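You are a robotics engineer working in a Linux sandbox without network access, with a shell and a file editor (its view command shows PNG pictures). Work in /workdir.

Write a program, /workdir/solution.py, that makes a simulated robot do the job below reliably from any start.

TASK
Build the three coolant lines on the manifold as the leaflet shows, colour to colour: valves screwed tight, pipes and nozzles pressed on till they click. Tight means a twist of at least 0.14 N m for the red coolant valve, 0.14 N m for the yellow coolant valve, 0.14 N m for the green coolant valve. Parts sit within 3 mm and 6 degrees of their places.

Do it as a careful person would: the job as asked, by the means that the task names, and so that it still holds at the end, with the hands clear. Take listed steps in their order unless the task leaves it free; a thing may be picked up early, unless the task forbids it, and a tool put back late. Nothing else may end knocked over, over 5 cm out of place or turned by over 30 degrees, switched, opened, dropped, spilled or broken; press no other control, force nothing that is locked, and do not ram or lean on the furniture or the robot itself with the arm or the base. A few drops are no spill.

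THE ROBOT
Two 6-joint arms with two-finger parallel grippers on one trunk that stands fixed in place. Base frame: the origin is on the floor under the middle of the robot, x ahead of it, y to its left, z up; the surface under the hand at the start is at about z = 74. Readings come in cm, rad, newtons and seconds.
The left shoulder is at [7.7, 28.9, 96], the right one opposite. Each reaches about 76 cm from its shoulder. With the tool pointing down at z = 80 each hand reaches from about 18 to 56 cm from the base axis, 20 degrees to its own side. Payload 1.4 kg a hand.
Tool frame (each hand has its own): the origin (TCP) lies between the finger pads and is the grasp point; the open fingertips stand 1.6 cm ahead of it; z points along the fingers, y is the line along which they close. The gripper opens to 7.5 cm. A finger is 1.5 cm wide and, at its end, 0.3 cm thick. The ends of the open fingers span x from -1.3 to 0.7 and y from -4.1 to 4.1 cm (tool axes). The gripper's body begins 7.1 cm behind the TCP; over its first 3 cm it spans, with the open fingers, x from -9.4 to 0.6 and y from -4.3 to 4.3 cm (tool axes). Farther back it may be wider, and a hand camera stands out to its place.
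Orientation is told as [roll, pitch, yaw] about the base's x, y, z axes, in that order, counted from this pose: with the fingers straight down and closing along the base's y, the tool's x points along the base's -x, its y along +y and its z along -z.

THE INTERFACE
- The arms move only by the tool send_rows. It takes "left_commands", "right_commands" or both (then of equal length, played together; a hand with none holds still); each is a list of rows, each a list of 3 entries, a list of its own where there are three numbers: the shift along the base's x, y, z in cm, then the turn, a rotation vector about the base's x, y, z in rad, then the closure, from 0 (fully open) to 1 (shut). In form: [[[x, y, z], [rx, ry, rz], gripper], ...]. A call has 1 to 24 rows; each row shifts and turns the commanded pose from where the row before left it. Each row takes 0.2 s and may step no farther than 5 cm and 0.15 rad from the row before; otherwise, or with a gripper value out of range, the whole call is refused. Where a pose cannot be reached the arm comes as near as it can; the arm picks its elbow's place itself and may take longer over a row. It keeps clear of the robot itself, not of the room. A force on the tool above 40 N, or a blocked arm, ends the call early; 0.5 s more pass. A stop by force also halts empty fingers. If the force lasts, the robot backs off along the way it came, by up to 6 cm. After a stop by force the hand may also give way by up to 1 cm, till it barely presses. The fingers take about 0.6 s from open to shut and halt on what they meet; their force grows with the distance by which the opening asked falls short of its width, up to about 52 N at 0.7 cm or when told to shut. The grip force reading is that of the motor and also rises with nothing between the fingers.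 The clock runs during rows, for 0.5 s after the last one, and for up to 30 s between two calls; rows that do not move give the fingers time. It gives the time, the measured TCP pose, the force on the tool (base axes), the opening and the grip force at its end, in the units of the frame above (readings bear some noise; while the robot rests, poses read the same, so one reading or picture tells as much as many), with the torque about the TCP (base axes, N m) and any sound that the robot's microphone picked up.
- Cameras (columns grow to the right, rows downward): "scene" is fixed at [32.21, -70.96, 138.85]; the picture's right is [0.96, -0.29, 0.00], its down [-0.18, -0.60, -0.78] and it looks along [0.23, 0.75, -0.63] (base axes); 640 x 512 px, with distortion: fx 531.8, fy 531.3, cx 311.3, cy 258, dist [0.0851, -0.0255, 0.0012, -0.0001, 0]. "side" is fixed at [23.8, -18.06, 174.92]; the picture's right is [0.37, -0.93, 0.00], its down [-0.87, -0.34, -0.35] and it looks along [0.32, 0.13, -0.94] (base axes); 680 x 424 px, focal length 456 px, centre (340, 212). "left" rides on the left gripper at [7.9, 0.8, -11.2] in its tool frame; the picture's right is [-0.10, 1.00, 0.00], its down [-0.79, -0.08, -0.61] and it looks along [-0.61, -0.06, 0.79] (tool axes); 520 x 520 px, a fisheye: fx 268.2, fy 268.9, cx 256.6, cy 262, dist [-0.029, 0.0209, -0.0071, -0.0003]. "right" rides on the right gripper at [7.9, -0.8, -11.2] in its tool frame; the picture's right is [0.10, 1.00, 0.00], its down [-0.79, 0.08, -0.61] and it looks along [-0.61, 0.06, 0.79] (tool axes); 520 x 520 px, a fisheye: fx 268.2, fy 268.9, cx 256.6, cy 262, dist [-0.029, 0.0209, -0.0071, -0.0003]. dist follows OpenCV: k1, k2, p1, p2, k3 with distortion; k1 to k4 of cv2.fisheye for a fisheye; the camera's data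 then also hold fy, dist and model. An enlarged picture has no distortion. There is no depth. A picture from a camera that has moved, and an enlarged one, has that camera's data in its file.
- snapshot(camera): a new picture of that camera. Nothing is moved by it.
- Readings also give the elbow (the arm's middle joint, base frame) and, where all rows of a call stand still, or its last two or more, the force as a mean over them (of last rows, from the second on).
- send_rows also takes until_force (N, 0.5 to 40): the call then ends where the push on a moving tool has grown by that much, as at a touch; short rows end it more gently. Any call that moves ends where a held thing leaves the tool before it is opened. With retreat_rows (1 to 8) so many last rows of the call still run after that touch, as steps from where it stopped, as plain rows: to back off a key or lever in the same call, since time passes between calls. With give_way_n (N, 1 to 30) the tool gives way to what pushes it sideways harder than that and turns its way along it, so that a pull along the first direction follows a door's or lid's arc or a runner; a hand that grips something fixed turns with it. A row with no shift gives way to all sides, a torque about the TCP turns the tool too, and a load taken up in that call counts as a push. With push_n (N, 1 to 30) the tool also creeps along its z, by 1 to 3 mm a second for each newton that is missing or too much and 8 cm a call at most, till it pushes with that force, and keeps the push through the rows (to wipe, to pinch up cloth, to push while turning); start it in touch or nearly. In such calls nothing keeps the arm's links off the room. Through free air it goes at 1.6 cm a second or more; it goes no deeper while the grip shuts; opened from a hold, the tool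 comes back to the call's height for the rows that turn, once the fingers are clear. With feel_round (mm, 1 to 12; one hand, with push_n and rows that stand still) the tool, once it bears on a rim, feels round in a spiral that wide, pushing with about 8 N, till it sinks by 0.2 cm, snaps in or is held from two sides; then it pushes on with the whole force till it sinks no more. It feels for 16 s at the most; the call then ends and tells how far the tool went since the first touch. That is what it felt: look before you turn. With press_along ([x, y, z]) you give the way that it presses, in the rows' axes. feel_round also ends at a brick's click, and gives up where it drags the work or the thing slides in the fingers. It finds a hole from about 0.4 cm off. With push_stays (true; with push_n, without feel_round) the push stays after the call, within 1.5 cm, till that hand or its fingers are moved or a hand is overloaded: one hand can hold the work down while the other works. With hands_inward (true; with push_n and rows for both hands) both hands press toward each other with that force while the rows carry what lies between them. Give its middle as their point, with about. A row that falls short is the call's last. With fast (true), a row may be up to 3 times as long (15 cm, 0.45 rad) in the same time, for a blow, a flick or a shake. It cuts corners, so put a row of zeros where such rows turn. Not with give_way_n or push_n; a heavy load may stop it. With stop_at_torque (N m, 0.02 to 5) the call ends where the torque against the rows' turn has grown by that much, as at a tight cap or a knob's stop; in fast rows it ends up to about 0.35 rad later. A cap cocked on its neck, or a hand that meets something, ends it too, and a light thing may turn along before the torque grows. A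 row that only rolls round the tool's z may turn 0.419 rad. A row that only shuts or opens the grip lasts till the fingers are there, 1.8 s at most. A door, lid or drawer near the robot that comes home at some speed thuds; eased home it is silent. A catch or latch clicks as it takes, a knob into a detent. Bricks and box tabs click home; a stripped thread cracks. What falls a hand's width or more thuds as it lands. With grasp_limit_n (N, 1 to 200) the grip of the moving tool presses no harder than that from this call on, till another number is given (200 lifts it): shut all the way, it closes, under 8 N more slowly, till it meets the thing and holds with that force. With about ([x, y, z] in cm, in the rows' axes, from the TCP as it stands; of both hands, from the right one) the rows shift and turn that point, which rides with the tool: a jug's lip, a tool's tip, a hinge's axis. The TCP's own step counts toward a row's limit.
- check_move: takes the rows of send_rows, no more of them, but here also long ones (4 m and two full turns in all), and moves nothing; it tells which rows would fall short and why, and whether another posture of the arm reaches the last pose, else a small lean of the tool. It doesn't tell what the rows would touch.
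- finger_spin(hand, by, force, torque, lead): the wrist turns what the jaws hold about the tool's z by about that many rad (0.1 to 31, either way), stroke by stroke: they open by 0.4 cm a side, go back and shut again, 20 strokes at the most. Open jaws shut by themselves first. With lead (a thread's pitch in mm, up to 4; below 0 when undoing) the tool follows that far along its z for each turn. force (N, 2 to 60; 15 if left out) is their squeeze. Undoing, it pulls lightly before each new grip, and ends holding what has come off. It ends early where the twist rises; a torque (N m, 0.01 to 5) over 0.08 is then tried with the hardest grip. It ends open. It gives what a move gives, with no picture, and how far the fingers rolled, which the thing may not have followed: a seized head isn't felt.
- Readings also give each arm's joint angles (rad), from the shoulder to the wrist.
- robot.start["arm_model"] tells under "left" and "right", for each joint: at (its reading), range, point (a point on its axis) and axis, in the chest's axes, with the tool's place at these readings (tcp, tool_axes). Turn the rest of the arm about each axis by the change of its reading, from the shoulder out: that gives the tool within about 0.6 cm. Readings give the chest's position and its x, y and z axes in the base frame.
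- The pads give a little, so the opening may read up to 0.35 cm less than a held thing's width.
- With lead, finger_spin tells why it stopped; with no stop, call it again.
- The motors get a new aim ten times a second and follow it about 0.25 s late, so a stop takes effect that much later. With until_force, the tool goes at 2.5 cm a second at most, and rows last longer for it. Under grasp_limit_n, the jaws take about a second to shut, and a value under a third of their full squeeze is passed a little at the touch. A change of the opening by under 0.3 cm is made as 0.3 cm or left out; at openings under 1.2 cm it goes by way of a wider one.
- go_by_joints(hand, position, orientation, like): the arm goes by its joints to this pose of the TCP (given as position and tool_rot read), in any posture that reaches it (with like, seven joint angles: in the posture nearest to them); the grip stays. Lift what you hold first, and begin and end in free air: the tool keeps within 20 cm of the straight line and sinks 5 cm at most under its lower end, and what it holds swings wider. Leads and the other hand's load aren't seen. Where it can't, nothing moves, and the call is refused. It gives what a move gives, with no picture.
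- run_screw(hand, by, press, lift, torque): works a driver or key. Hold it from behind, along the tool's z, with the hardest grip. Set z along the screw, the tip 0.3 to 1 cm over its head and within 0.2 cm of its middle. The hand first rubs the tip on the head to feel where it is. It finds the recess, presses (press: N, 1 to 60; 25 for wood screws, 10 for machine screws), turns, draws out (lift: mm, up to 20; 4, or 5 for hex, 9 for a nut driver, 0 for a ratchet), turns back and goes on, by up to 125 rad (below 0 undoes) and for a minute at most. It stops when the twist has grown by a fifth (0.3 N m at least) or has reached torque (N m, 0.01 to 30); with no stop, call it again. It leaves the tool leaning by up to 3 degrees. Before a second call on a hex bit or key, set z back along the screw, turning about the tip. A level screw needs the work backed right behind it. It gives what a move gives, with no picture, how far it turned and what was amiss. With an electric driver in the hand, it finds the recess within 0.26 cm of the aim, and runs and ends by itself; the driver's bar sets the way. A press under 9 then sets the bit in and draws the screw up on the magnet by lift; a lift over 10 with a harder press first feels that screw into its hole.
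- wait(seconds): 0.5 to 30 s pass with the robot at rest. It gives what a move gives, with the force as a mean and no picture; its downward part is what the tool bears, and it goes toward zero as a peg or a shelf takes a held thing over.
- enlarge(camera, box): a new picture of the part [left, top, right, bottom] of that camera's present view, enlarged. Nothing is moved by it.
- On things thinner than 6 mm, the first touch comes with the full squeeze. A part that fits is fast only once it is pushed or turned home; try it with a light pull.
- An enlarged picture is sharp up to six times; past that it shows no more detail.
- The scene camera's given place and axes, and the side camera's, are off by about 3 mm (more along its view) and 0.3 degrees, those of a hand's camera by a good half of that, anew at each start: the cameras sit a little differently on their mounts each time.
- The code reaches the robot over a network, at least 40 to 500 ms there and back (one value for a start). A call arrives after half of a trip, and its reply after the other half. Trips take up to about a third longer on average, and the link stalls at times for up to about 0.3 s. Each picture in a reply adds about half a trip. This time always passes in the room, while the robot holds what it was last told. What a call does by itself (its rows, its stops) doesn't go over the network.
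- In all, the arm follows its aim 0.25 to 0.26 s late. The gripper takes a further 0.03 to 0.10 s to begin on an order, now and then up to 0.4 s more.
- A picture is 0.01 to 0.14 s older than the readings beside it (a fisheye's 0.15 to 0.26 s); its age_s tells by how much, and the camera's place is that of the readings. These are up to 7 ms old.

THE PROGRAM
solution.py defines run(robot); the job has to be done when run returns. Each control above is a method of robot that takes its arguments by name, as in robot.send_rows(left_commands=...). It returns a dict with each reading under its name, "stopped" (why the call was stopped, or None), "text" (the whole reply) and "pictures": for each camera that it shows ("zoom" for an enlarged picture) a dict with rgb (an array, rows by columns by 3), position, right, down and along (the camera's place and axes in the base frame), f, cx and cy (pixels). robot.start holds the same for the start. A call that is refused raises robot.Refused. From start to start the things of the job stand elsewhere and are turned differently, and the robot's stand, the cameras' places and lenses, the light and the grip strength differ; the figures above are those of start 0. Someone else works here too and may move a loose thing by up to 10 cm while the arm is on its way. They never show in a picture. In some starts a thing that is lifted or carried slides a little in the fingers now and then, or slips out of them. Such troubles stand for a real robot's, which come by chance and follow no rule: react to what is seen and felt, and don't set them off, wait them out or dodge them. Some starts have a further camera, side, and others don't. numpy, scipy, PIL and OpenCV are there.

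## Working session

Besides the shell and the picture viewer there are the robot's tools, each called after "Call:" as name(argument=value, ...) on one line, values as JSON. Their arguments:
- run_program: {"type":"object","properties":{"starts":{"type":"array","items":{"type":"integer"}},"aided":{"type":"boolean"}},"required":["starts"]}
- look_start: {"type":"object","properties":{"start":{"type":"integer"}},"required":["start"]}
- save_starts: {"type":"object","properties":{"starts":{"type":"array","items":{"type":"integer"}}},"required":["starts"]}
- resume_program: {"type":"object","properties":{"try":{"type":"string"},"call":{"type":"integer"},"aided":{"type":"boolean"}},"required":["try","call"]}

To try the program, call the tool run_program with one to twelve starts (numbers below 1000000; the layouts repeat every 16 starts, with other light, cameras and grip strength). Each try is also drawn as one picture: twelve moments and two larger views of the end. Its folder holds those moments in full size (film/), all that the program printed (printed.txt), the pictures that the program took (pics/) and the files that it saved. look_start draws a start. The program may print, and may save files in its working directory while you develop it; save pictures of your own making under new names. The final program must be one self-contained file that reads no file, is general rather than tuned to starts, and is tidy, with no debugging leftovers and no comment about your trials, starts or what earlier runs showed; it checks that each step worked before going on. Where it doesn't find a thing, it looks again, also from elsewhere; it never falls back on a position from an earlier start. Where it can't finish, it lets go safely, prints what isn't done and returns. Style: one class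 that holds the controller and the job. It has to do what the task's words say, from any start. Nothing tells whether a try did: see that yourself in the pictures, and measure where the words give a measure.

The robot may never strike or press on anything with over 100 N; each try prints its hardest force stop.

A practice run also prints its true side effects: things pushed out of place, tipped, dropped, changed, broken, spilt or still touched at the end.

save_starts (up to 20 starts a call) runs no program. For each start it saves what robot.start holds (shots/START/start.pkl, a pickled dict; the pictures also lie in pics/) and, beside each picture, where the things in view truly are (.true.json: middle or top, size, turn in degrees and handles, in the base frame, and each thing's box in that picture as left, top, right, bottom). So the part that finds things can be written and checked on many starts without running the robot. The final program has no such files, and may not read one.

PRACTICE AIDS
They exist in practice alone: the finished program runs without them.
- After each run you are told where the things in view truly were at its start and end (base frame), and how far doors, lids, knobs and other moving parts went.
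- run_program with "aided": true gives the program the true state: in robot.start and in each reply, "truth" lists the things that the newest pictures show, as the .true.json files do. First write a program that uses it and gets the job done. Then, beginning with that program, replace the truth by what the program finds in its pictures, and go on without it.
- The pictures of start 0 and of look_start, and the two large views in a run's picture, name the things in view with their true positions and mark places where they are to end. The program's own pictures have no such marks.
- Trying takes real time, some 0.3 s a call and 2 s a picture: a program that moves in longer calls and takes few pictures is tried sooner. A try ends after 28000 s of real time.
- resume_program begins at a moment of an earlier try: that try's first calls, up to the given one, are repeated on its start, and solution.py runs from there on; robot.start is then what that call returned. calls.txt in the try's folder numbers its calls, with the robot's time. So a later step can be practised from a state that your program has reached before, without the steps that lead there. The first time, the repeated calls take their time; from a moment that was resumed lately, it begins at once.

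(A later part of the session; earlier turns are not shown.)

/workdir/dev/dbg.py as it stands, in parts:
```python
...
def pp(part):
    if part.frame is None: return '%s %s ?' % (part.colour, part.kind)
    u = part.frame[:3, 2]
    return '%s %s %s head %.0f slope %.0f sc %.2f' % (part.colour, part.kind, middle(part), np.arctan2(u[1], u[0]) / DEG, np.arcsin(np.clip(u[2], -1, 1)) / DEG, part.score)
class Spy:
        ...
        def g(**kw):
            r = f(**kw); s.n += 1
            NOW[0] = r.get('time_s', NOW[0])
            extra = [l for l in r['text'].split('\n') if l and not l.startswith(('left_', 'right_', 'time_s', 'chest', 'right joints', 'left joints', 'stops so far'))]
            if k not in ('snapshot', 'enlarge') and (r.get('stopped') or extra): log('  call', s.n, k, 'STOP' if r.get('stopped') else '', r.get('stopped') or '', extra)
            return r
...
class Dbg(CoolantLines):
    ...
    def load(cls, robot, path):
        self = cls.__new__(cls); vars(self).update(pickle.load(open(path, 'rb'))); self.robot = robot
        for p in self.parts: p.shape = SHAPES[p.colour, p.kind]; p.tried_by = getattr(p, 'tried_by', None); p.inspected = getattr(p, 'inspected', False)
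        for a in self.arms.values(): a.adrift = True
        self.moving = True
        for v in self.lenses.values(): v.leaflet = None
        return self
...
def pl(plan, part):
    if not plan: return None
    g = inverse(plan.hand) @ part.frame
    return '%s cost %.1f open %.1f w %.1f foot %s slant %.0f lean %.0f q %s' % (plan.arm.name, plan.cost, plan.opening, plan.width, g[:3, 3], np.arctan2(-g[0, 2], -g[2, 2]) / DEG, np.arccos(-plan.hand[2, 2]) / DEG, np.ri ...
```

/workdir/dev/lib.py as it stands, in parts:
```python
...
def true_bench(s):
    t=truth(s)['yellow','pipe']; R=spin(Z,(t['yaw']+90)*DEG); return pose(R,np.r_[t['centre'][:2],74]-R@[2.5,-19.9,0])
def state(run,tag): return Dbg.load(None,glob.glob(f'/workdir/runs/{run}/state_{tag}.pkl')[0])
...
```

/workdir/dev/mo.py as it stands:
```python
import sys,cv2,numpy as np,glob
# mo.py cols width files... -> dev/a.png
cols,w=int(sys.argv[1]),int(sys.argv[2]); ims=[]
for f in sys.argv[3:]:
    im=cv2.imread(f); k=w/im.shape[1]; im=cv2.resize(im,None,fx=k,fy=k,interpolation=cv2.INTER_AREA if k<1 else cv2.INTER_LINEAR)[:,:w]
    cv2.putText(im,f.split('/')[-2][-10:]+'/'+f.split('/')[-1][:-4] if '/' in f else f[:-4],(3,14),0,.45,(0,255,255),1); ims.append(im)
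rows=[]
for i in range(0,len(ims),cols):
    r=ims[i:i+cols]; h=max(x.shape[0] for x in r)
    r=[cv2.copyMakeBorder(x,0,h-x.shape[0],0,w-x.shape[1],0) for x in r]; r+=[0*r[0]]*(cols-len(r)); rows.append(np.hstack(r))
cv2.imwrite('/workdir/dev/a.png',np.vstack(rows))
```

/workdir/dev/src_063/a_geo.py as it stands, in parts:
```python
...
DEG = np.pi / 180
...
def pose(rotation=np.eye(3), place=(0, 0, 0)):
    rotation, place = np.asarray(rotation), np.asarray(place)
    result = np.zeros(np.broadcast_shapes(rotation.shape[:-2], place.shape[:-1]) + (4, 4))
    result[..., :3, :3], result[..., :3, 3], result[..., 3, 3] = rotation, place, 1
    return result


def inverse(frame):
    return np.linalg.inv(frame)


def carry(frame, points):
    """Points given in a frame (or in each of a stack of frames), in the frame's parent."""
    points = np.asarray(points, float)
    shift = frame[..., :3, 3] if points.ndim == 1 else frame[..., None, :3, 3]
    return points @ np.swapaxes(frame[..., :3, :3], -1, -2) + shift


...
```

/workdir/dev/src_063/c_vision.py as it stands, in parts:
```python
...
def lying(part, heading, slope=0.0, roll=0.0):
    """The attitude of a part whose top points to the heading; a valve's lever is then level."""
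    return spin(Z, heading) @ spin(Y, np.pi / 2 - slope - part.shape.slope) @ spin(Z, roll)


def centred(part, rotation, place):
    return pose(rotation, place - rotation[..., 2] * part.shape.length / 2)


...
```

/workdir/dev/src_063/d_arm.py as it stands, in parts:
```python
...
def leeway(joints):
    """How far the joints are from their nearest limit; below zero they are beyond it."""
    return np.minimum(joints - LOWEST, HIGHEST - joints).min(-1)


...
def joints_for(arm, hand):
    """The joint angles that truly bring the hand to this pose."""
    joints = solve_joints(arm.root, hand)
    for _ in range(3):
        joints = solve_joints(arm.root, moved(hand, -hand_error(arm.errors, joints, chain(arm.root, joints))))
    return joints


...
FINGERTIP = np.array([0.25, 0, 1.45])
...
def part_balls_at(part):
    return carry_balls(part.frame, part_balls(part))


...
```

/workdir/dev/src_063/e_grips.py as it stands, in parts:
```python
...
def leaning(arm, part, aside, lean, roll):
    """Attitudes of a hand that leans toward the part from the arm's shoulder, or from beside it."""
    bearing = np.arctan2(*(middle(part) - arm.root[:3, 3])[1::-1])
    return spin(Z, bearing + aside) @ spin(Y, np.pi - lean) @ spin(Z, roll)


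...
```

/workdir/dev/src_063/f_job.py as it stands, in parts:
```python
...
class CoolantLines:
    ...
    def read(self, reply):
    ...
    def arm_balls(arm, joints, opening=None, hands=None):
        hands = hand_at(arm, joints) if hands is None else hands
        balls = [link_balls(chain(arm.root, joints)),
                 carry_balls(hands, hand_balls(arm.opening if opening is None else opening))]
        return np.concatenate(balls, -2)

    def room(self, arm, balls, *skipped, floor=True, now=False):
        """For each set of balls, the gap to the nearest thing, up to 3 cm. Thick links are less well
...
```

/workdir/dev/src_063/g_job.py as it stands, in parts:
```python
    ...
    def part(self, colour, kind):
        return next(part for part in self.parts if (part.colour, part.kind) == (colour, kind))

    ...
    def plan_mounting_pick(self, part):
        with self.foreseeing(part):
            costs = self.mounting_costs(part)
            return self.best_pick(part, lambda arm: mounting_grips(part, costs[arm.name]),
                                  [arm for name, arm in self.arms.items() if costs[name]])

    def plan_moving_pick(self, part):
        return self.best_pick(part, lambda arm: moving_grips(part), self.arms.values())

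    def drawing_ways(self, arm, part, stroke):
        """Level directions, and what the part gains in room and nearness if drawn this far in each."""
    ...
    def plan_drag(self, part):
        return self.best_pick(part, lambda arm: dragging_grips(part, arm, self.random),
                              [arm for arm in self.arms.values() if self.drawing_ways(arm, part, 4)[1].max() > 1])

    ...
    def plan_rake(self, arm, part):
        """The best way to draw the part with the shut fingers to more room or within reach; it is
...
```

```bash
cd /workdir/dev; cat lib.py; cat dbg.py; cat x20.py; ls -t *.py | head -20; sed -n 543,560p src/g_job.py; sed -n 1,60p src/b_models.py
```

```text
import glob,pickle,json,sys,time,os
os.makedirs('/tmp/w',exist_ok=True); _src=''.join(open(f).read() for f in sorted(glob.glob('/workdir/dev/src/*.py'))); open('/tmp/w/all.py','w').write(_src); exec(compile(_src,'/tmp/w/all.py','exec'))
os.makedirs('/tmp/w',exist_ok=True); _cwd=os.getcwd(); os.chdir('/tmp/w'); exec(compile(open('/workdir/dev/dbg.py').read(),'dbg','exec')); LOG=sys.stdout
def truth(s):
    T={}
    for f in glob.glob(f'/workdir/shots/{s%16}/pics/*.true.json'):
        for t in json.load(open(f))['things']:
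            n=t['name'].split(); key=({'short':'red','long':'yellow','medium':'green'}.get(n[0],n[0]),n[-1]); T[key]=t
    return T
def true_bench(s):
    t=truth(s)['yellow','pipe']; R=spin(Z,(t['yaw']+90)*DEG); return pose(R,np.r_[t['centre'][:2],74]-R@[2.5,-19.9,0])
def state(run,tag): return Dbg.load(None,glob.glob(f'/workdir/runs/{run}/state_{tag}.pkl')[0])
def picfile(run,name):
    d=json.load(open(f'/workdir/runs/{run}/pics/{name}.json')); d['rgb']=cv2.imread(f'/workdir/runs/{run}/pics/{name}.png')[:,:,::-1].copy(); return d
def fixed_view(job,run,name):
    d=picfile(run,name); cam=min(job.fixed_cameras,key=lambda c: length(carry(job.bench,job.lenses[c].frame[:3,3])-d['position']))
    return make_view(d,job.lenses[cam].frame,cam)
import pickle, time, traceback, os
np.set_printoptions(precision=2, suppress=True, linewidth=200)
LOG = open('log.txt', 'w')
NOW = [0]
MAX_TROUBLES = [99]
def log(*a):
    print('%6.1f' % NOW[0], *a, file=LOG, flush=True)
SHOT = [0]
def shot(view, job, tag, bodies=None):
    im = np.ascontiguousarray(np.uint8(view.image[:, :, ::-1]))
    edge = cv2.dilate(view.hidden, np.ones((3, 3))) > view.hidden
    im[edge] = (255, 0, 255)
    parts = job.known_parts()
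    for P, _, _ in outlines_in(view, [FIXED] + parts, parts):
        if len(P):
            for u in project(view, P): cv2.circle(im, tuple(int(x) for x in np.rint(u)), 0, (255, 255, 0), -1)
    SHOT[0] += 1
    cv2.imwrite('v%04d_%03d_%s_%s.jpg' % (NOW[0], SHOT[0], view.camera, tag), im, [1, 88])
def tw(t): return np.r_[t[:3], t[3:] / DEG]
def pp(part):
    if part.frame is None: return '%s %s ?' % (part.colour, part.kind)
    u = part.frame[:3, 2]
    return '%s %s %s head %.0f slope %.0f sc %.2f' % (part.colour, part.kind, middle(part), np.arctan2(u[1], u[0]) / DEG, np.arcsin(np.clip(u[2], -1, 1)) / DEG, part.score)
class Spy:
    def __init__(s, robot): s.r = robot; s.start = robot.start; s.Refused = robot.Refused; s.n = 0
    def __getattr__(s, k):
        f = getattr(s.r, k)
        def g(**kw):
            r = f(**kw); s.n += 1
            NOW[0] = r.get('time_s', NOW[0])
            extra = [l for l in r['text'].split('\n') if l and not l.startswith(('left_', 'right_', 'time_s', 'chest', 'right joints', 'left joints', 'stops so far'))]
            if k not in ('snapshot', 'enlarge') and (r.get('stopped') or extra): log('  call', s.n, k, 'STOP' if r.get('stopped') else '', r.get('stopped') or '', extra)
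            return r
        return g
class Dbg(CoolantLines):
    def measure(self, arm, views, *a, **k):
        before = arm.hand; r = super().measure(arm, views, *a, **k)
        log('measure', arm.name, [v.camera for v in views], r[0], 'fix', FIXED.found, round(FIXED.share, 2), 'own %.2f' % views[0].share, 'hand', tw(twist_between(before, r[1])), [(b.colour, b.kind, b.found, round(b.share, 2)) for b in (a[0] if a else k.get('bodies', ()))])
        for v in views: shot(v, self, 'm')
        return r
    def recognise(self, views, point, wanted):
        colour = wanted[0].colour; t = time.process_time(); old = [p.frame for p in self.parts]; r = super().recognise(views, point, wanted)
        log('recognise', [v.camera for v in views], colour, [p.kind for p in wanted], point, [pp(p) for p, o in zip(self.parts, old) if p.frame is not o], '%.1fs' % (time.process_time() - t))
        for view in views: shot(view, self, colour)
        return r
    def search_upright(self, *a):
        old = [p.frame for p in self.parts]; super().search_upright(*a)
        new = [pp(p) for p, o in zip(self.parts, old) if p.frame is not o]
        if new: log('upright', new)
    def pick(self, part, plan):
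        log('PICK', pp(part), pl(plan, part)); r = super().pick(part, plan); log('picked', r.opening); return r
    def plan_pick(self, arm, part, grips, near=None):
        r = super().plan_pick(arm, part, grips, near)
        if near is not None: log('replan', pl(r, part))
        return r
    def put_down(self, arm):
        part = arm.held; super().put_down(arm); log('PUT', pp(part))
    def drag(self, part, plan):
        log('DRAG', pp(part), pl(plan, part)); super().drag(part, plan); log('dragged', pp(part))
    def rake(self, part):
        log('RAKE', pp(part)); super().rake(part); log('raked', pp(part))
    def plan_rake(self, a, p):
        q = super().plan_rake(a, p)
        if q: log('rake plan', a.name, 'cost %.1f stroke %.2f' % (q.cost, q.stroke), 'way', q.way[:2], 'tip', carry(q.hand, FINGERTIP) - middle(p) * [1, 1, 0], 'lean %.0f' % (np.arccos(-q.hand[2, 2]) / DEG), np.rint(joints_for(a, q.hand) / DEG))
        return q
    def insert(self, arm, seat, *a):
        part = arm.held; log('INSERT', part.colour, part.kind, arm.name, 'lever %.0f' % (np.arctan2(seat[1, 1], seat[0, 1]) / DEG), np.rint(joints_for(arm, seat @ inverse(arm.grip)) / DEG))
        self.seat_now = seat; super().insert(arm, seat, *a); log('inserted', (part.frame - seat)[:3, 3], arm.load)
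    def glide(self, arm, goal, step=1.5, **k):
        r = super().glide(arm, goal, step, **k)
        if step == 0.3 and arm.held: log('down', (arm.held.frame - self.seat_now)[:3, 3], arm.load[:3])
        return r
    def push(self, arm, force):
        super().push(arm, force); log('push', force, self.clicked, arm.held.frame[:3, 3] - self.seat(arm.held))
    def look_at_valve(self, arm, valve):
        before = valve.frame; super().look_at_valve(arm, valve)
        log('valve', valve.colour, 'up %.2f' % (valve.frame[2, 3] - self.seat(valve)[2]), 'lever %.0f' % (np.arctan2(valve.frame[1, 1], valve.frame[0, 1]) / DEG), 'off %.0f' % (twist_between(before, valve.frame)[5] / DEG), 'share %.2f' % valve.share)
    def look_at_lean(self, arm, part, ball):
        r = super().look_at_lean(arm, part, ball); log('LEAN', part.colour, part.kind, r, part.frame[:2, 2] / DEG, 'share %.2f' % part.share, 'support', self.support(part).frame[:2, 2] / DEG); return r
    def withstands_twist(self, arm, valve):
        r = super().withstands_twist(arm, valve); log('twist', r, arm.opening); return r
    def attempt(self, step, part):
        self.steps = getattr(self, 'steps', 0) + 1
        if step.__name__ == 'mount' or not hasattr(self, 'saved_at') or self.robot.n > self.saved_at + 12: self.save('%02d' % self.steps); self.saved_at = self.robot.n
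        log('STEP', self.steps, step.__name__, pp(part), 'cpu %.0f' % time.process_time())
        def logged(part):
            try: step(part)
            except Exception as e:
                log('TROUBLE', part.colour, part.kind, repr(e) if isinstance(e, RuntimeError) else traceback.format_exc()); raise
        super().attempt(logged, part)
        if sum(p.misses for p in self.parts) >= MAX_TROUBLES[0]: raise RuntimeError('too many troubles')
    def check_place(self, arm, part):
        r = super().check_place(arm, part); log('check_place', r, pp(part)); return r
    def settle(self, arm, goal, *a, **k):
        n = self.robot.n
        try: super().settle(arm, goal, *a, **k)
        finally: log('settle', self.robot.n - n, tw(twist_between(arm.hand, goal)))
    def set_jaws(self, arm, opening, *a):
        super().set_jaws(arm, opening, *a)
        if opening == 0: log('shut', arm.opening)
    def measure_grip(self, arm, *a, **k):
        r = super().measure_grip(arm, *a, **k); g = arm.grip
        log('grip', r, 'open', arm.opening, 'foot', g[:3, 3], 'slant %.1f skew %.1f' % (np.arctan2(-g[0, 2], -g[2, 2]) / DEG, np.arcsin(g[1, 2]) / DEG), 'foot at', arm.held.frame[:3, 3], 'tilt', arm.held.frame[:2, 2] / DEG); return r
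    def route(self, arm, goal):
        t = time.process_time(); r = super().route(arm, goal)
        if r is None or time.process_time() - t > 1: log('route', arm.name, r is not None and len(r), '%.1fs' % (time.process_time() - t), self.arm_room(arm, np.array([arm.joints, goal])))
        return r
    def save(self, tag):
        d = {k: v for k, v in vars(self).items() if k != 'robot'}
        d['lenses'] = {k: Record(**{**vars(v), 'image': None}) for k, v in self.lenses.items()}
        d['parts'] = self.parts; shapes = [p.shape for p in self.parts]
        for p in self.parts: p.shape = None
        pickle.dump(d, open('state_%s.pkl' % tag, 'wb')); log('SAVED', tag, 'at call', self.robot.n)
        for p, s in zip(self.parts, shapes): p.shape = s
    @classmethod
    def load(cls, robot, path):
        self = cls.__new__(cls); vars(self).update(pickle.load(open(path, 'rb'))); self.robot = robot
        for p in self.parts: p.shape = SHAPES[p.colour, p.kind]; p.tried_by = getattr(p, 'tried_by', None); p.inspected = getattr(p, 'inspected', False)
        for a in self.arms.values(): a.adrift = True
        self.moving = True
        for v in self.lenses.values(): v.leaflet = None
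        return self
def guarded(f):
    def run(robot):
        try: f(Spy(robot))
        except Exception: log(traceback.format_exc()); print(traceback.format_exc()[-150:])
    return run
def pl(plan, part):
    if not plan: return None
    g = inverse(plan.hand) @ part.frame
    return '%s cost %.1f open %.1f w %.1f foot %s slant %.0f lean %.0f q %s' % (plan.arm.name, plan.cost, plan.opening, plan.width, g[:3, 3], np.arctan2(-g[0, 2], -g[2, 2]) / DEG, np.arccos(-plan.hand[2, 2]) / DEG, np.rint(joints_for(plan.arm, plan.hand) / DEG))
@guarded
def run(robot):
    MAX_TROUBLES[0] = 22
    job = Dbg(robot); job.build(); log('END cpu', time.process_time())
solution_063.py
x41.py
t36.py
t35.py
t34.py
lib.py
t33.py
dbg.py
t32.py
x40.py
t31.py
x39.py
t30.py
t29.py
t28.py
x38.py
t27.py
t26.py
t25.py
x37.py

    def relocate(self, part):
        """Lays the part in a handier place; where it can't be gripped, a neighbour is cleared away
        or it is dragged or raked free. After misses, the ways are taken in turn."""
        part.moves += 1
        plan = self.plan_moving_pick(part)
        if plan and plan.cost < (9, 4, np.inf)[part.misses % 3]:
            return self.put_down(self.pick(part, plan))
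        for other in self.known_parts(part):
            if not (other.mounted or other.in_port) and gap_to_part(part_balls_at(part), other) < 2:
                plan = self.plan_moving_pick(other)
                if plan:
                    return self.put_down(self.pick(other, plan))
        plan = part.moves % 3 and self.plan_drag(part)
        return self.drag(part, plan) if plan else self.rake(part)

    def handy_pick(self, part):
        """Finds the part and moves it till it can be taken for mounting. Gives the plan for that."""

# ---------------------------------------------------------------- the things' shapes

TABLE_HEIGHT = 74.0
TABLE = ((-36, -61, -5), (42.5, 61, 0))
PORT_HEIGHT = 4.2
PORTS = {'red': np.array([0, 7.5, PORT_HEIGHT]), 'yellow': np.array([0, 0, PORT_HEIGHT]),
         'green': np.array([0, -7.5, PORT_HEIGHT])}
BAR = ((-2, -11.25, 0), (2, 11.25, PORT_HEIGHT))
PLATE = ((-3.75, -13, 0), (3.75, 13, 0.7))
BARB = ((2, -4.5, 1.4), (5.2, -2.3, 3.5))
VALVE_RACK = ((-0.85, 16.55, 0), (5.85, 36.45, 1.7))
PIPE_RACK = ((-0.85, -36.45, 0), (5.85, -16.55, 0.7))
RACK_HOLES = [np.array([2.5, y, 1.7]) for y in (19.9, 26.5, 33.1)]
RACK_PEGS = [np.array([2.5, y, 0.7]) for y in (-19.9, -26.5, -33.1)]
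FIXTURES = [BAR, PLATE, BARB, VALVE_RACK, PIPE_RACK]
LEAFLET = np.array([[0, -21, 0], [0, 21, 0], [13.5, 21, 26.5], [13.5, -21, 26.5]])
LEAFLET_DEPTH = 19.3
KINDS = ('valve', 'pipe', 'nozzle')
THREAD_LENGTH = 1.1
THREAD_LEFT = 0.4
SOCKET_DEPTH = 1.3
BALL_CENTRE = 0.65
TWIST = 0.26
PUSHES = (18, 23, 28)
SWEEP_OPENING = 5.8
MAP_STEP = 0.04
LEVER = ((-0.2, 1.52, 2.0), (0.2, 2.05, 3.95))


def part_shape(pieces, extras=(), height=1.2, slope=0.0):
    """A part made of convex turned pieces, each a paint and a list of (height, radius). It lies
    with its middle at this height and its axis at this slope. Its map gives the distance from it
    by height and radius."""
    solids = [(paint, np.vstack([circle(r, z) for z, r in outline])) for paint, outline in pieces]
    profile = np.array([point for _, outline in pieces for point in outline])
    z, r = np.mgrid[-4:profile[-1, 0] + 4:MAP_STEP, 0:6:MAP_STEP]
    inside = np.zeros(z.shape, bool)
    for _, outline in pieces:
        inside |= r <= np.interp(z, *np.transpose(outline), left=-1, right=-1)
    distances = (distance_transform_edt(~inside) - distance_transform_edt(inside)) * MAP_STEP
    heights = np.linspace(0.4, profile[-1, 0] - 0.4, int(profile[-1, 0] / 0.7))
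    radii = np.interp(heights, z[:, 0], (inside * r).max(1))
    return Record(solids=solids + list(extras), length=profile[-1, 0], height=height, slope=slope,
                  map=distances, heights=heights, radii=radii)


def ball(top):
    return [(top - drop, np.sqrt(0.82 ** 2 - (drop - 0.65) ** 2))
            for drop in (1.3, 1.1, 0.85, 0.65, 0.45, 0.2, 0)]


def valve_shape():
    pieces = [('own', [(0, 0.55), (0.1, 0.62), (1.1, 0.62)]),
              ('own', [(1.1, 1.18), (4.1, 1.18), (4.25, 1.06)]), ('own', ball(5.6))]
    hexagon = np.vstack([circle(1.385, z, 6) for z in (1.1, 1.8)])
    stem = circle(0.45, 0, 12)[:, [0, 2, 1]] + [0, 0, 2.95]
    return part_shape(pieces, [('own', hexagon), ('black', corners(*LEVER)),
                               ('black', np.vstack([stem + Y, stem + 1.5 * Y]))])
```

Call:
save_starts(starts=[243])

```text
shots/243: start.pkl, pics/000_scene.true.json, pics/000_right.true.json, pics/000_left.true.json, pics/000_side.true.json
```

```bash
cd /workdir/dev; cat t36.py | head -40; cat ../shots/243/pics/000_scene.true.json | head -c 1500; echo; grep -n "go_by\|snapshot" ../runs/063_start243/calls.txt | awk '$2>430 && $2<600' | head -50; ls ../runs/063_start243/pics | head -8
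```

```text
exec(open('/workdir/dev/lib.py').read())
import inspect as _i
LOG = open('/dev/null', 'w')
src = _src[_src.index('def find_lever'):_src.index('def placed')]
A = "black = np.clip((0.52 - brightness / np.median(brightness)) * 6 + 0.5, 0, 1)"
assert A in src
VARS = [src, src.replace(A, "black = np.clip((0.5 - brightness / np.median(brightness)) * 2.5 + 0.5, 0, 1)"),
        src.replace(A, "black = np.clip((0.52 - brightness / np.median(brightness)) * 6 + 0.5, 0, 1) * (0.5 + 0.5 * dark_map(view.image))")]
run = sys.argv[1]; job = state(run, '01')
names = sorted(os.path.basename(f)[:-4] for f in glob.glob(f'/workdir/runs/{run}/pics/0[1-4]?_zoom.png'))
views = [fixed_view(job, run, n) for n in names]
for p in job.parts[:3]:
    if p.frame is None or p.frame[2, 2] > 0.8: continue
    if run == '060_start226' and p.colour == 'yellow':
        p.frame = centred(p, lying(p, 78 * DEG, -20 * DEG), np.array([3.07, 13.81, 1.74])); job.part('yellow', 'nozzle').frame = None
    use = []
    for c in job.fixed_cameras:
        v = min((v for v in views if v.camera == c), key=lambda v: length(project(v, middle(p)) - np.array(v.hidden.shape[::-1]) / 2)); v.leaflet = job.leaflet
        if length(project(v, middle(p)) - np.array(v.hidden.shape[::-1]) / 2) < 150: use.append(v)
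    if not use: continue
    others = job.known_parts(p)
    for v in use: job.weigh_for(v, p.colour, others)
    out = []
    for s in VARS:
        exec(s)
        for flip in (0, np.pi):
            t = fitted(use, p, p.frame @ pose(spin(Z, flip)), others)
            out.append('%.2f/%4.0f' % (t.score, np.arctan2(*(p.frame[:3, :3].T @ t.frame[:3, 1])[:2]) / DEG))
        out.append('|')
    print(run, p.colour[0], len(use), *out, flush=True)
{"time_s": 0.0, "things": [{"name": "red coolant valve", "centre": [44.3, -27.6, 75.2], "size": [2.4, 3.4, 5.6], "yaw": -139.0, "tilt": 90, "foot_top_z": [73.9, 76.5], "box": [302, 240, 324, 258]}, {"name": "short jointed pipe", "centre": [2.7, -53.1, 75.2], "size": [2.4, 2.4, 8.7], "yaw": -112.0, "tilt": 90, "foot_top_z": [74.0, 76.4], "box": [460, 127, 473, 147]}, {"name": "red needle nozzle", "centre": [48.1, 2.9, 74.9], "size": [2.4, 2.4, 5.0], "yaw": 111.0, "tilt": 104, "foot_top_z": [72.7, 77.1], "box": [299, 380, 326, 394]}, {"name": "yellow coolant valve", "centre": [58.3, -23.6, 75.2], "size": [2.4, 3.4, 5.6], "yaw": -40.0, "tilt": 90, "foot_top_z": [73.9, 76.5], "box": [245, 260, 264, 282]}, {"name": "long jointed pipe", "centre": [21.3, -53.0, 81.1], "size": [2.4, 2.4, 12.7], "yaw": -135.0, "tilt": 0, "foot_top_z": [74.8, 87.5], "box": [388, 112, 406, 155]}, {"name": "yellow wide nozzle", "centre": [42.4, -8.3, 75.1], "size": [2.4, 2.4, 3.4], "yaw": 145.0, "tilt": 102, "foot_top_z": [73.6, 76.6], "box": [324, 319, 343, 336]}, {"name": "green coolant valve", "centre": [73.6, -37.7, 75.2], "size": [2.4, 3.4, 5.6], "yaw": -85.0, "tilt": 90, "foot_top_z": [73.9, 76.5], "box": [169, 215, 195, 231]}, {"name": "medium jointed pipe", "centre": [16.6, -57.6, 80.1], "size": [2.4, 2.4, 10.7], "yaw": -135.0, "tilt": 0, "foot_top_z":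 [74.8, 85.5], "box": [403, 101, 420, 139]}, {"name": "green shower nozzle", "centre": [35.3, -49.9, 75.4], "size": [3.0, 3.0, 3.8], "yaw": -88.0, 
294:294 432.2 s go_by_joints
302:302 448.0 s snapshot
303:303 449.3 s snapshot
304:304 451.1 s snapshot
305:305 452.3 s snapshot
308:308 459.6 s go_by_joints
315:315 473.2 s snapshot
318:318 480.2 s go_by_joints
324:324 486.5 s snapshot
339:339 510.0 s go_by_joints
343:343 520.3 s snapshot
344:344 521.6 s snapshot
348:348 527.9 s snapshot
349:349 529.2 s snapshot
350:350 534.7 s snapshot
351:351 535.9 s snapshot
352:352 538.5 s snapshot
353:353 539.9 s snapshot
356:356 544.7 s go_by_joints
362:362 552.8 s snapshot
368:368 558.3 s snapshot
382:382 574.5 s snapshot
387:387 578.6 s go_by_joints
390:390 585.4 s snapshot
396:396 589.9 s snapshot
000_left.json
000_left.png
000_right.json
000_right.png
000_scene.json
000_scene.png
000_side.json
000_side.png
```

```bash
cd /workdir/dev; F=../runs/063_start243/film; python3 mo.py 2 1400 $F/00_0s.png $F/03_504s.png $F/08_1265s.png $F/09_1404s.png
```

```text
(no output)
```

View /workdir/dev/a.png

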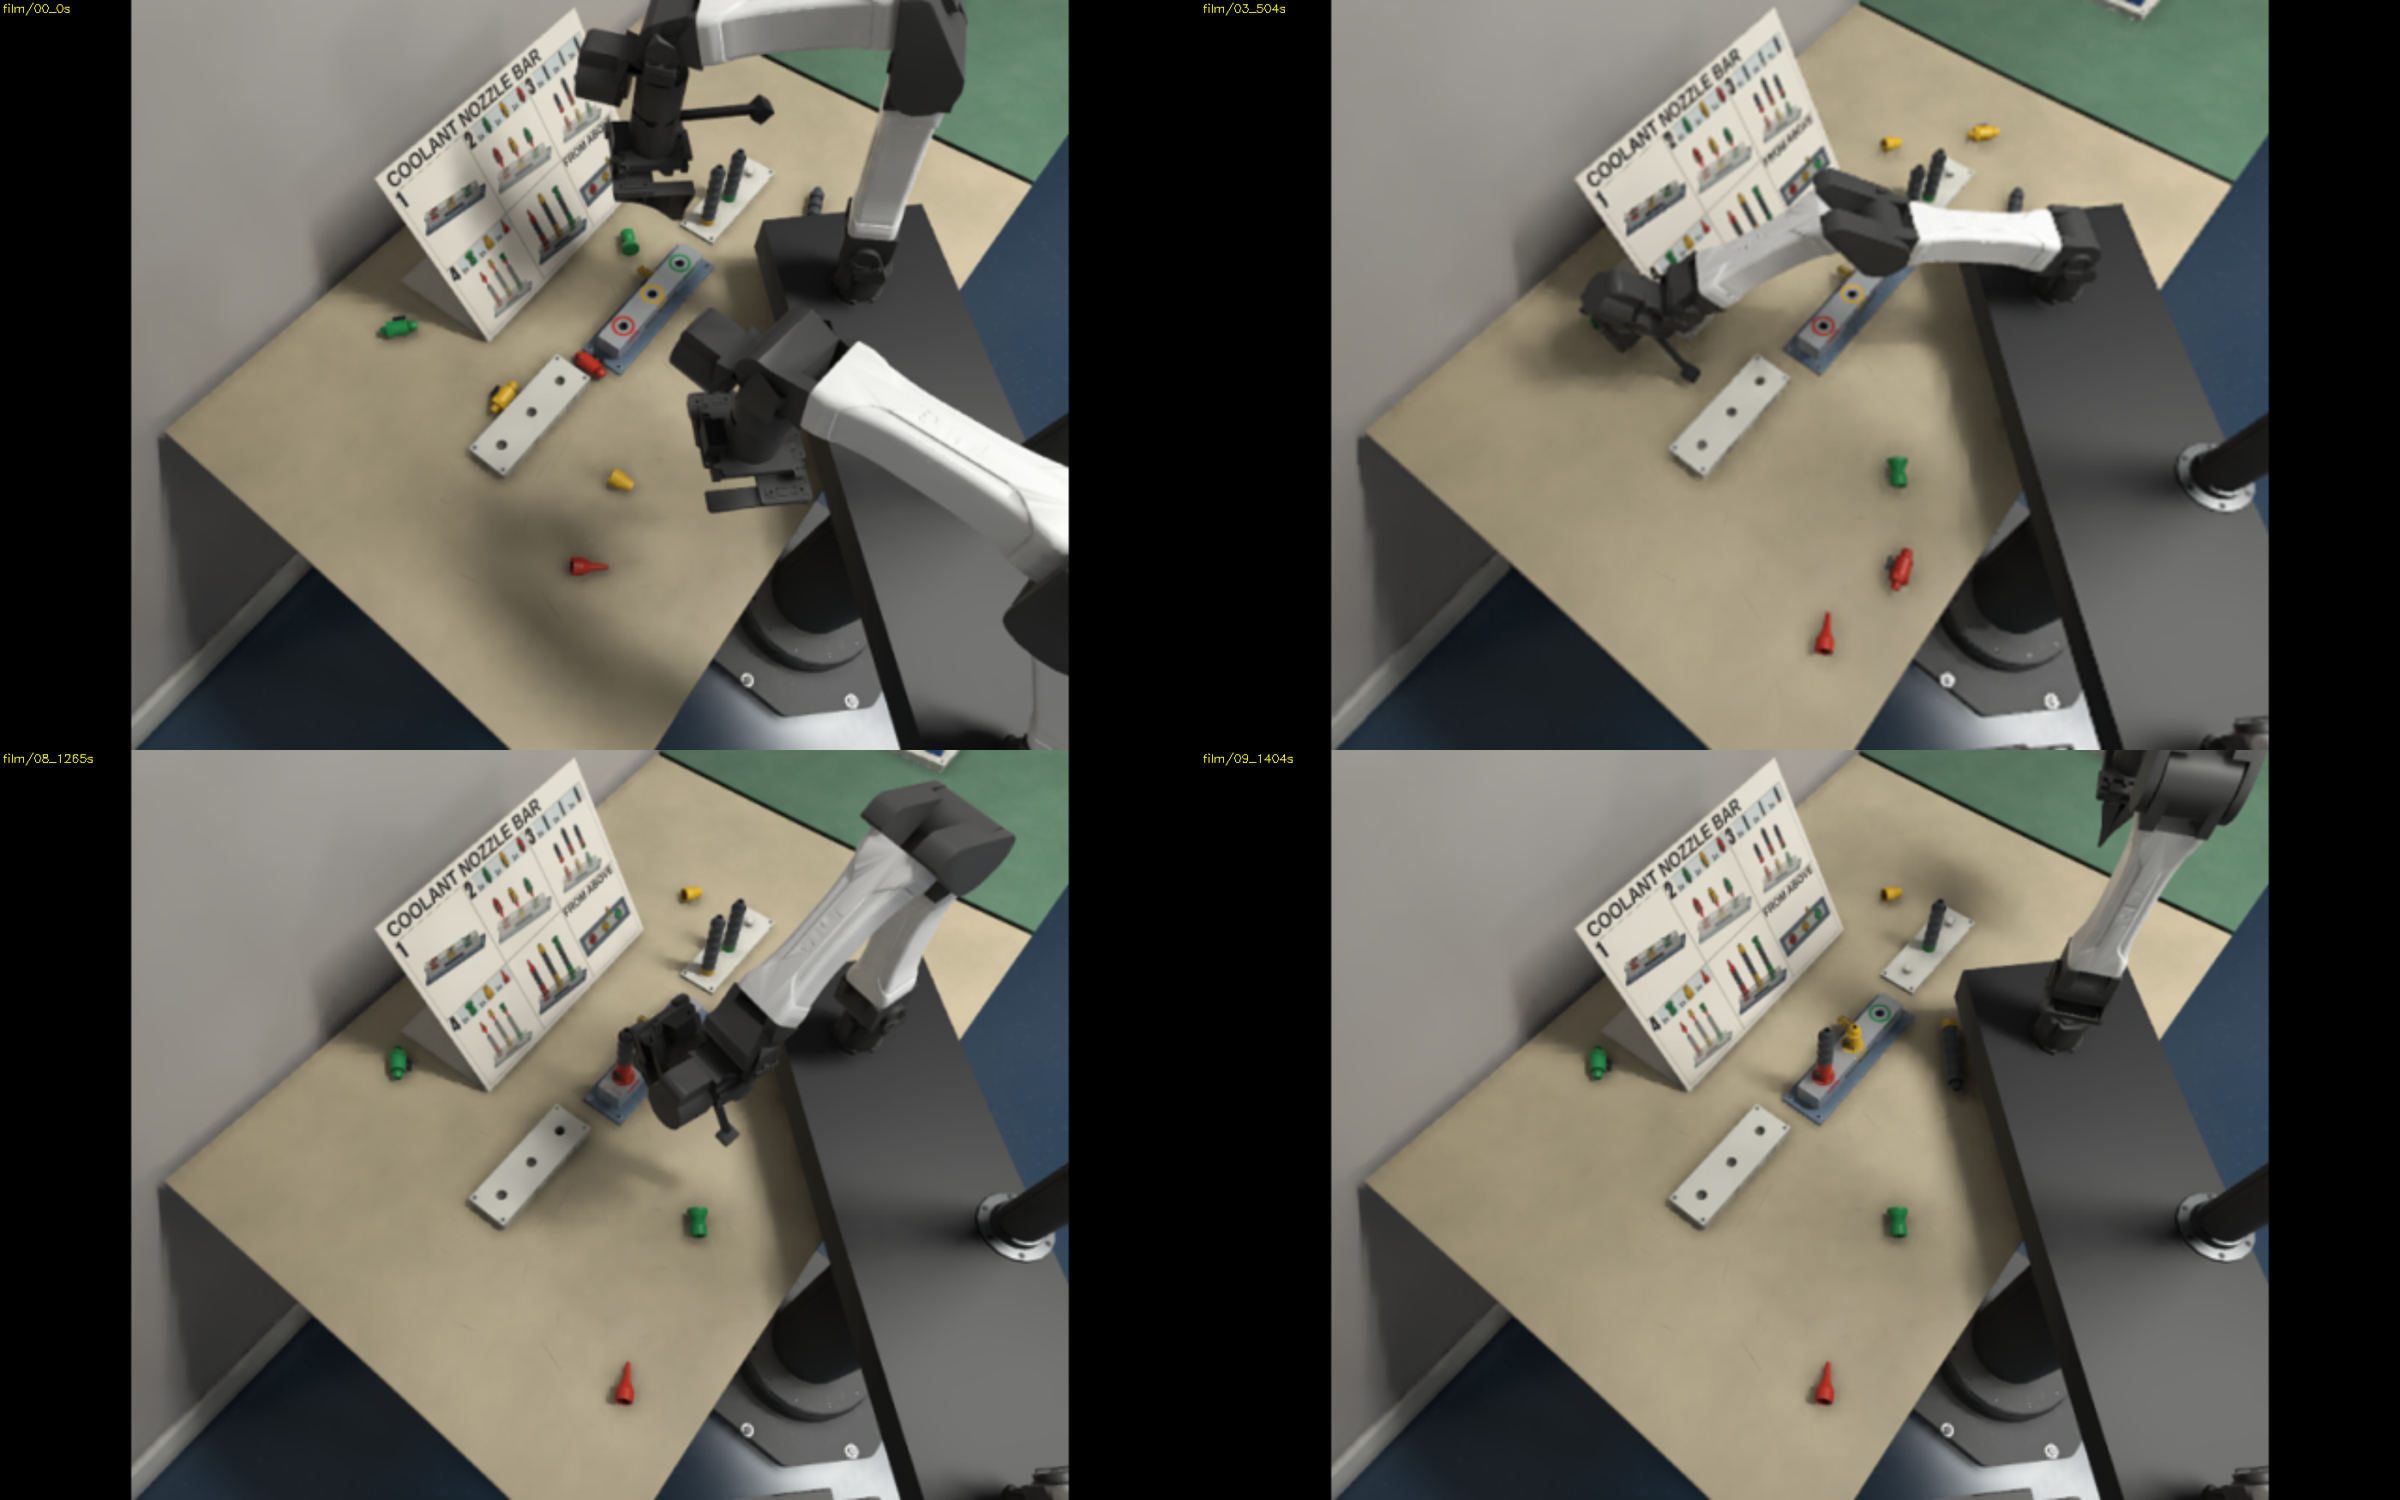

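```bash
cd /workdir; ls -d runs/*start211 runs/*start195 runs/*start179 runs/*start163 runs/*start227 2>/dev/null; ls runs/055_start211/state* | head -30; grep -n "green valve" runs/055_start211/log.txt | cut -c1-230 | head -30; cat runs/059_start227/printed.txt
```

```text
runs/037_start163
runs/043_start179
runs/047_start179
runs/049_start195
runs/055_start211
runs/059_start227
runs/055_start211/state_01.pkl
runs/055_start211/state_05.pkl
runs/055_start211/state_06.pkl
runs/055_start211/state_08.pkl
runs/055_start211/state_09.pkl
runs/055_start211/state_10.pkl
runs/055_start211/state_11.pkl
runs/055_start211/state_12.pkl
runs/055_start211/state_13.pkl
runs/055_start211/state_14.pkl
runs/055_start211/state_15.pkl
runs/055_start211/state_16.pkl
runs/055_start211/state_17.pkl
runs/055_start211/state_18.pkl
runs/055_start211/state_19.pkl
7:  16.9 recognise ['side', 'scene'] green ['valve', 'nozzle'] [28.29 27.98  1.5 ] ['green valve [28.39 28.06  1.38] head -130 slope 1 sc 0.90'] 4.5s
80: 403.1 STEP 9 handy_pick green valve [28.39 28.06  1.38] head -130 slope 1 sc 0.90 cpu 77
81: 403.1 DRAG green valve [28.39 28.06  1.38] head -130 slope 1 sc 0.90 right cost 8.0 open 4.9 w 3.1 foot [-2.54  2.21  3.97] slant -44 lean 54 q [ 1. 84. 30. 21. 32. 12.]
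83: 425.4 check_place [-0.07  0.   -0.04] green valve [28.31 28.06  1.34] head -130 slope -0 sc 0.85
86: 434.2 check_place [ 0.06  0.01 -0.05] green valve [28.37 28.07  1.29] head -130 slope -0 sc 0.72
88: 434.2 TROUBLE green valve RuntimeError('it can not be gripped as it lies')
90: 450.4 STEP 10 handy_pick green valve [28.37 28.07  1.29] head -130 slope -0 sc 0.72 cpu 88
91: 451.8 DRAG green valve [28.37 28.07  1.29] head -130 slope -0 sc 0.72 right cost 8.4 open 4.9 w 3.1 foot [-2.3   1.49  3.69] slant -46 lean 54 q [ 1. 85. 28. 21. 27.  3.]
93: 472.3 check_place [-0.07 -0.02  0.09] green valve [28.3  28.05  1.38] head -131 slope 0 sc 0.86
96: 480.1 recognise ['right', 'side', 'scene'] green ['valve'] [28.3  28.05  1.38] ['green valve [28.32 28.11  1.22] head -130 slope 0 sc 0.67'] 3.5s
97: 480.1 check_place [ 0.02  0.06 -0.15] green valve [28.33 28.11  1.23] head -130 slope 0 sc 0.67
102: 508.3 check_place [ 0.25  0.55 -0.09] green valve [24.71 29.69  1.14] head -156 slope 0 sc 0.87
103: 508.3 dragged green valve [24.71 29.69  1.14] head -156 slope 0 sc 0.87
104: 508.3 PICK green valve [24.71 29.69  1.14] head -156 slope 0 sc 0.87 right cost 3.2 open 5.0 w 3.2 foot [-1.93  0.44  3.  ] slant -40 lean 50 q [-0. 76. 45. 12. 16. 13.]
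106: 522.0 check_place [-0.07  0.02  0.12] green valve [24.63 29.71  1.25] head -156 slope 0 sc 0.90
109: 528.0 check_place [0.05 0.05 0.08] green valve [24.69 29.76  1.34] head -156 slope 0 sc 0.82
116: 563.6 PUT green valve [-17.93  36.02   1.37] head -180 slope -0 sc 0.82
173: 880.0 STEP 12 mount green valve [-17.93  36.02   1.37] head -180 slope -0 sc 0.82 cpu 124
174: 881.3 PICK green valve [-17.93  36.02   1.37] head -180 slope -0 sc 0.82 right cost 0.9 open 5.0 w 3.2 foot [ 2.76 -0.44  2.6 ] slant 52 lean 38 q [ 53.  79.  41.  68.  37. -80.]
176: 894.0 check_place [ 0.36 -0.07 -0.01] green valve [-17.57  35.95   1.36] head -180 slope 0 sc 0.92
179: 899.9 check_place [0.03 0.03 0.03] green valve [-17.54  35.98   1.39] head -180 slope 0 sc 0.90
186: 919.9 INSERT green valve right lever 60 [ -6.   3. 158.  -7.  46.  53.]
```

```bash
cd /workdir/dev; cat > t37.py <<'E'
exec(open('/workdir/dev/lib.py').read())
job = state('055_start211', '08')
for p in job.parts: print(pp(p))
print('leaflet', job.leaflet[:3,3], np.arctan2(job.leaflet[1,0], job.leaflet[0,0])/DEG)
B = inverse(true_bench(243))
for a in job.arms.values(): print(a.name, a.root[:3,3])
v = job.part('green','valve'); c = carry(B, np.array([73.3,-40.2,75.1])); print(c, carry(inverse(job.leaflet), c))
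for roll in (-90, 90):
    v.frame = centred(v, lying(v, 126*DEG, roll*DEG), c*[1,1,0]+1.2*Z)
    print(pp(v), 'lever', v.frame[:3,1], 'gap', job.room(job.arms['right'], part_balls_at(v)[None], v, floor=False))
    print('mount', pl(job.plan_mounting_pick(v), v)); print('move', pl(job.plan_moving_pick(v), v)); print('drag', pl(job.plan_drag(v), v))
    for a in job.arms.values():
        ways, gains = job.drawing_ways(a, v, 4); print(a.name, gains); job.plan_rake(a, v)
p = job.part('yellow','pipe'); c = carry(B, np.array([17.4,-35.1,75.2])); print(c)
p.frame = centred(p, lying(p, (173-45)*DEG), c*[1,1,0]+1.2*Z); print(pp(p), carry(job.bench, carry(p.frame, np.outer([0,12.7],Z))))
print('mount', pl(job.plan_mounting_pick(p), p)); print('move', pl(job.plan_moving_pick(p), p)); print('drag', pl(job.plan_drag(p), p))
for a in job.arms.values():
    ways, gains = job.drawing_ways(a, p, 4); print(a.name, gains); job.plan_rake(a, p)
E
python3 t37.py; grep -n "def lying" -A12 src/*.py; grep -n "def find_leaflet" -A32 src/c_vision.py
```

```text
red valve [-29.99  27.26   1.37] head -75 slope -0 sc 0.81
green valve [28.39 28.06  1.38] head -130 slope 1 sc 0.90
yellow valve [ 7.53 27.02  1.32] head -86 slope 1 sc 0.86
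red pipe [-10.46 -33.09   1.52] head -68 slope -2 sc 0.70
green pipe [  2.5  -26.52   6.13] head 175 slope 90 sc 0.88
yellow pipe [  2.51 -19.89   7.16] head -133 slope 90 sc 0.78
red nozzle [-26.98  42.03   0.95] head -60 slope -14 sc 0.90
green nozzle [-21.03  14.86   1.49] head -15 slope 5 sc 0.92
yellow nozzle [-14.13  26.56   1.21] head -170 slope -13 sc 0.91
leaflet [16.5   0.25  0.  ] 0.6250000000000001
right [-24.61 -14.58  22.  ]
left [-67.18  27.7   22.  ]
[30.22 25.92  1.1 ] [14.   25.52  1.1 ]
green valve [30.22 25.92  1.2 ] head 126 slope -90 sc 0.90 lever [-0.81 -0.59  0.  ] gap [3.]
mount None
move None
drag None
right [-4.9  -3.13 -1.13  0.96  2.99  4.83  6.35  6.1   5.67  0.    0.    0.    0.    0.    0.    0.   -5.74 -6.52 -6.51 -7.48 -7.95 -7.92 -7.37 -6.34]
left [ 0.    2.08  4.02  5.69  6.97  7.76  8.    6.36  4.52  0.    0.    0.    0.    0.    0.    0.   -9.4  -9.17 -8.   -7.69 -6.88 -5.62 -3.98 -2.06]
green valve [30.22 25.92  1.2 ] head 0 slope 90 sc 0.90 lever [-0.81 -0.59  0.  ] gap [3.]
mount None
move None
drag None
right [-4.9  -3.13 -1.13  0.96  2.99  4.83  6.35  6.1   5.67  0.    0.    0.    0.    0.    0.    0.   -5.74 -6.52 -6.51 -7.48 -7.95 -7.92 -7.37 -6.34]
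left [ 0.    2.08  4.02  5.69  6.97  7.76  8.    6.36  4.52  0.    0.    0.    0.    0.    0.    0.   -9.4  -9.17 -8.   -7.69 -6.88 -5.62 -3.98 -2.06]
[-12.91 -10.     1.2 ]
yellow pipe [-12.91 -10.     1.2 ] head 128 slope 0 sc 0.78 [[ 16.7  -41.37  75.21]
 [ 18.29 -28.77  75.21]]
mount None
move None
drag None
right [2.84 2.01 1.05 0.01 0.   0.   0.   0.   0.   0.   0.   0.   0.   0.   0.   0.07 1.09 1.99 2.55 2.09 2.35 2.97 3.79 3.47]
left [ 7.23  8.02  8.24  7.88  0.    0.    0.    0.    0.    0.    0.    0.    0.    0.    0.   -7.81 -6.88 -5.57 -4.1  -3.22 -1.25  1.32  4.22  5.96]
src/c_vision.py:374:def lying(part, heading, slope=0.0, roll=0.0):
src/c_vision.py-375-    """The attitude of a part whose top points to the heading; a valve's lever is then level."""
src/c_vision.py-376-    return spin(Z, heading) @ spin(Y, np.pi / 2 - slope - part.shape.slope) @ spin(Z, roll)
src/c_vision.py-377-
src/c_vision.py-378-
src/c_vision.py-379-def centred(part, rotation, place):
src/c_vision.py-380-    return pose(rotation, place - rotation[..., 2] * part.shape.length / 2)
src/c_vision.py-381-
src/c_vision.py-382-
src/c_vision.py-383-def attitudes(part):
src/c_vision.py-384-    """The ways in which the part can rest, each with the height of its middle."""
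src/c_vision.py-385-    valve, half = part.kind == 'valve', part.shape.length / 2
src/c_vision.py-386-    ways = [(lying(part, heading, slope, roll), part.shape.height + half * abs(slope) * 0.7)
356:def find_leaflet(views):
357-    """The pose of the leaflet: its white face is sought against what lies around it."""
358-    ends = np.roll(LEAFLET, -1, axis=0)
359-    border = np.vstack([np.linspace(a, b, 14)[1:-1] for a, b in zip(LEAFLET, ends)])
360-    inward = np.repeat(unit(np.roll(ends - LEAFLET, -1, axis=0)), 12, axis=0)
361-    layers = [cv2.GaussianBlur(tone(view.image, 'white'), (0, 0), 0.8) for view in views]
362-    best = np.array([18, 0, 0.0])
363-    for span, counts in (((6, 18, 18 * DEG), (13, 37, 15)), ((1, 1, 2.5 * DEG), (9, 9, 9))):
364-        grid = best + np.array(list(product(*[np.linspace(-s, s, n) for s, n in zip(span, counts)])))
365-        frames, scores = pose(spin(Z, grid[:, 2]), grid * [1, 1, 0]), 0
366-        for view, layer in zip(views, layers):
367-            inner, outer = (project(view, carry(frames, border + side * inward)) for side in (0.55, -0.55))
368-            contrast = np.clip(sample(layer, inner) - sample(layer, outer), -0.05, 0.15)
369-            scores = scores + np.sum(contrast * in_sight(view, inner) * in_sight(view, outer), 1)
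370-        best = grid[scores.argmax()]
371-    return scores.max(), frames[scores.argmax()]
372-
373-
374-def lying(part, heading, slope=0.0, roll=0.0):
375-    """The attitude of a part whose top points to the heading; a valve's lever is then level."""
376-    return spin(Z, heading) @ spin(Y, np.pi / 2 - slope - part.shape.slope) @ spin(Z, roll)
377-
378-
379-def centred(part, rotation, place):
380-    return pose(rotation, place - rotation[..., 2] * part.shape.length / 2)
381-
382-
383-def attitudes(part):
384-    """The ways in which the part can rest, each with the height of its middle."""
385-    valve, half = part.kind == 'valve', part.shape.length / 2
386-    ways = [(lying(part, heading, slope, roll), part.shape.height + half * abs(slope) * 0.7)
387-            for heading in np.arange(0, 360, 10 if half > 3 else 15) * DEG
388-            for slope in (0, 16 * DEG, -16 * DEG) for roll in ((0, np.pi) if valve else (0,))]
```

```bash
cd /workdir/dev; cat > t38.py <<'E'
exec(open('/workdir/dev/lib.py').read())
job = state('055_start211', '08'); arm = job.arms['right']
v = job.part('green','valve'); v.frame = None
rng = np.random.default_rng(0)
# where can the shut fingertips be at z=0.8 near the leaflet's side?
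for x in (24, 26, 28, 30, 32, 34):
    row = []
    for y in (23, 24.5, 26, 27.5, 29, 31):
        n = 60000
        lean, aside, roll = rng.uniform([0, -1.6, -3.1], [1.5, 1.6, 3.1], (n, 3)).T
        q = Record(frame=pose(place=[x, y, 0]), shape=Record(length=0))
        R = leaning(arm, q, aside, lean, roll); hands = pose(R, np.array([x, y, 0.8]) - R @ FINGERTIP)
        k = np.flatnonzero(leeway(joints_for(arm, hands)) > 0.03)[:3000]
        if not len(k): row.append('   --      '); continue
        J = joints_for(arm, hands[k]); g = job.room(arm, job.arm_balls(arm, J, np.zeros(len(k)), hands[k]))
        i = g.argmax(); row.append('%4d/%4d %.1f' % ((g > 0.15).sum(), len(k), g.max()))
    print(x, *row, sep=' | ')
E
python3 t38.py; sed -n '/^def middle/,+4p' src/*.py; grep -n "" ../runs/063_start243/calls.txt | sed -n 318,345p | cut -d: -f2 | tr '\n' ';'
```

```text
24 |    0/3000 0.0 |   11/3000 0.7 |   25/3000 0.9 |   51/3000 0.8 |   76/3000 0.8 |  116/3000 0.8
26 |    0/3000 -0.1 |    0/3000 -0.1 |    3/3000 0.7 |   11/3000 0.7 |   29/3000 0.7 |   17/3000 0.7
28 |    0/3000 -0.1 |    1/3000 0.5 |    0/3000 0.1 |    1/3000 0.2 |    2/3000 0.3 |    0/3000 -0.0
30 |    0/3000 -0.8 |    0/3000 -1.2 |    0/3000 -1.3 |    0/3000 -0.7 |    0/3000 -0.7 |    0/3000 -0.5
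32 |    0/3000 -2.8 |    0/3000 -2.4 |    0/3000 -1.8 |    0/3000 -1.5 |    0/3000 -1.3 |    0/3000 -0.8
34 |    0/3000 -3.6 |    0/3000 -2.9 |    0/3000 -3.0 |    0/3000 -2.6 |    0/2863 -2.2 |    0/1468 -1.8
def middle(part):
    return carry(part.frame, Z * part.shape.length / 2)


def freedom(things, spread, pivot):
318 480.2 s go_by_joints;319 482.4 s send_rows;320 484.0 s send_rows;321 485.3 s wait;322 485.6 s enlarge;323 486.1 s enlarge;324 486.5 s snapshot;325 487.1 s enlarge;326 491.7 s send_rows;327 492.8 s send_rows;328 493.8 s send_rows;329 494.8 s send_rows;330 495.8 s send_rows;331 497.0 s send_rows;332 498.6 s send_rows;333 499.6 s send_rows;334 500.6 s send_rows;335 504.4 s send_rows;336 505.9 s send_rows;337 507.6 s send_rows;338 509.0 s wait;339 510.0 s go_by_joints;340 515.9 s send_rows;341 518.7 s send_rows;342 520.0 s wait;343 520.3 s snapshot;344 521.6 s snapshot;345 522.9 s enlarge;
```

```bash
cd /workdir/runs/063_start243/pics; python3 - <<'E'
import json,glob
for f in sorted(glob.glob('*.json')):
    d=json.load(open(f))
    t=d.get('time_s')
    if t is None: continue
    if 440<t<545: print(f,t,d.get('position'))
E
cat 130_*.json | head -c 600; ls | sed -n 230,260p | tr '\n' ' '
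```

```text
{"position": [50.63, 23.57, 170.27], "right": [-0.993, 0.1177, 0.0], "down": [0.1046, 0.8829, -0.4578], "along": [-0.0539, -0.4546, -0.8891], "f": 2914.7, "cx": 140.6, "cy": 873.6, "age_s": 0.073}225_right.png 226_zoom.json 226_zoom.png 227_zoom.json 227_zoom.png 228_zoom.json 228_zoom.png 238_side.json 238_side.png 239_scene.json 239_scene.png 240_side.json 240_side.png 241_scene.json 241_scene.png 252_zoom.json 252_zoom.png 253_zoom.json 253_zoom.png 254_left.json 254_left.png 255_zoom.json 255_zoom.png 258_zoom.json 258_zoom.png 259_zoom.json 259_zoom.png 260_left.json 260_left.png 261_zoom.json 261_zoom.png 
```

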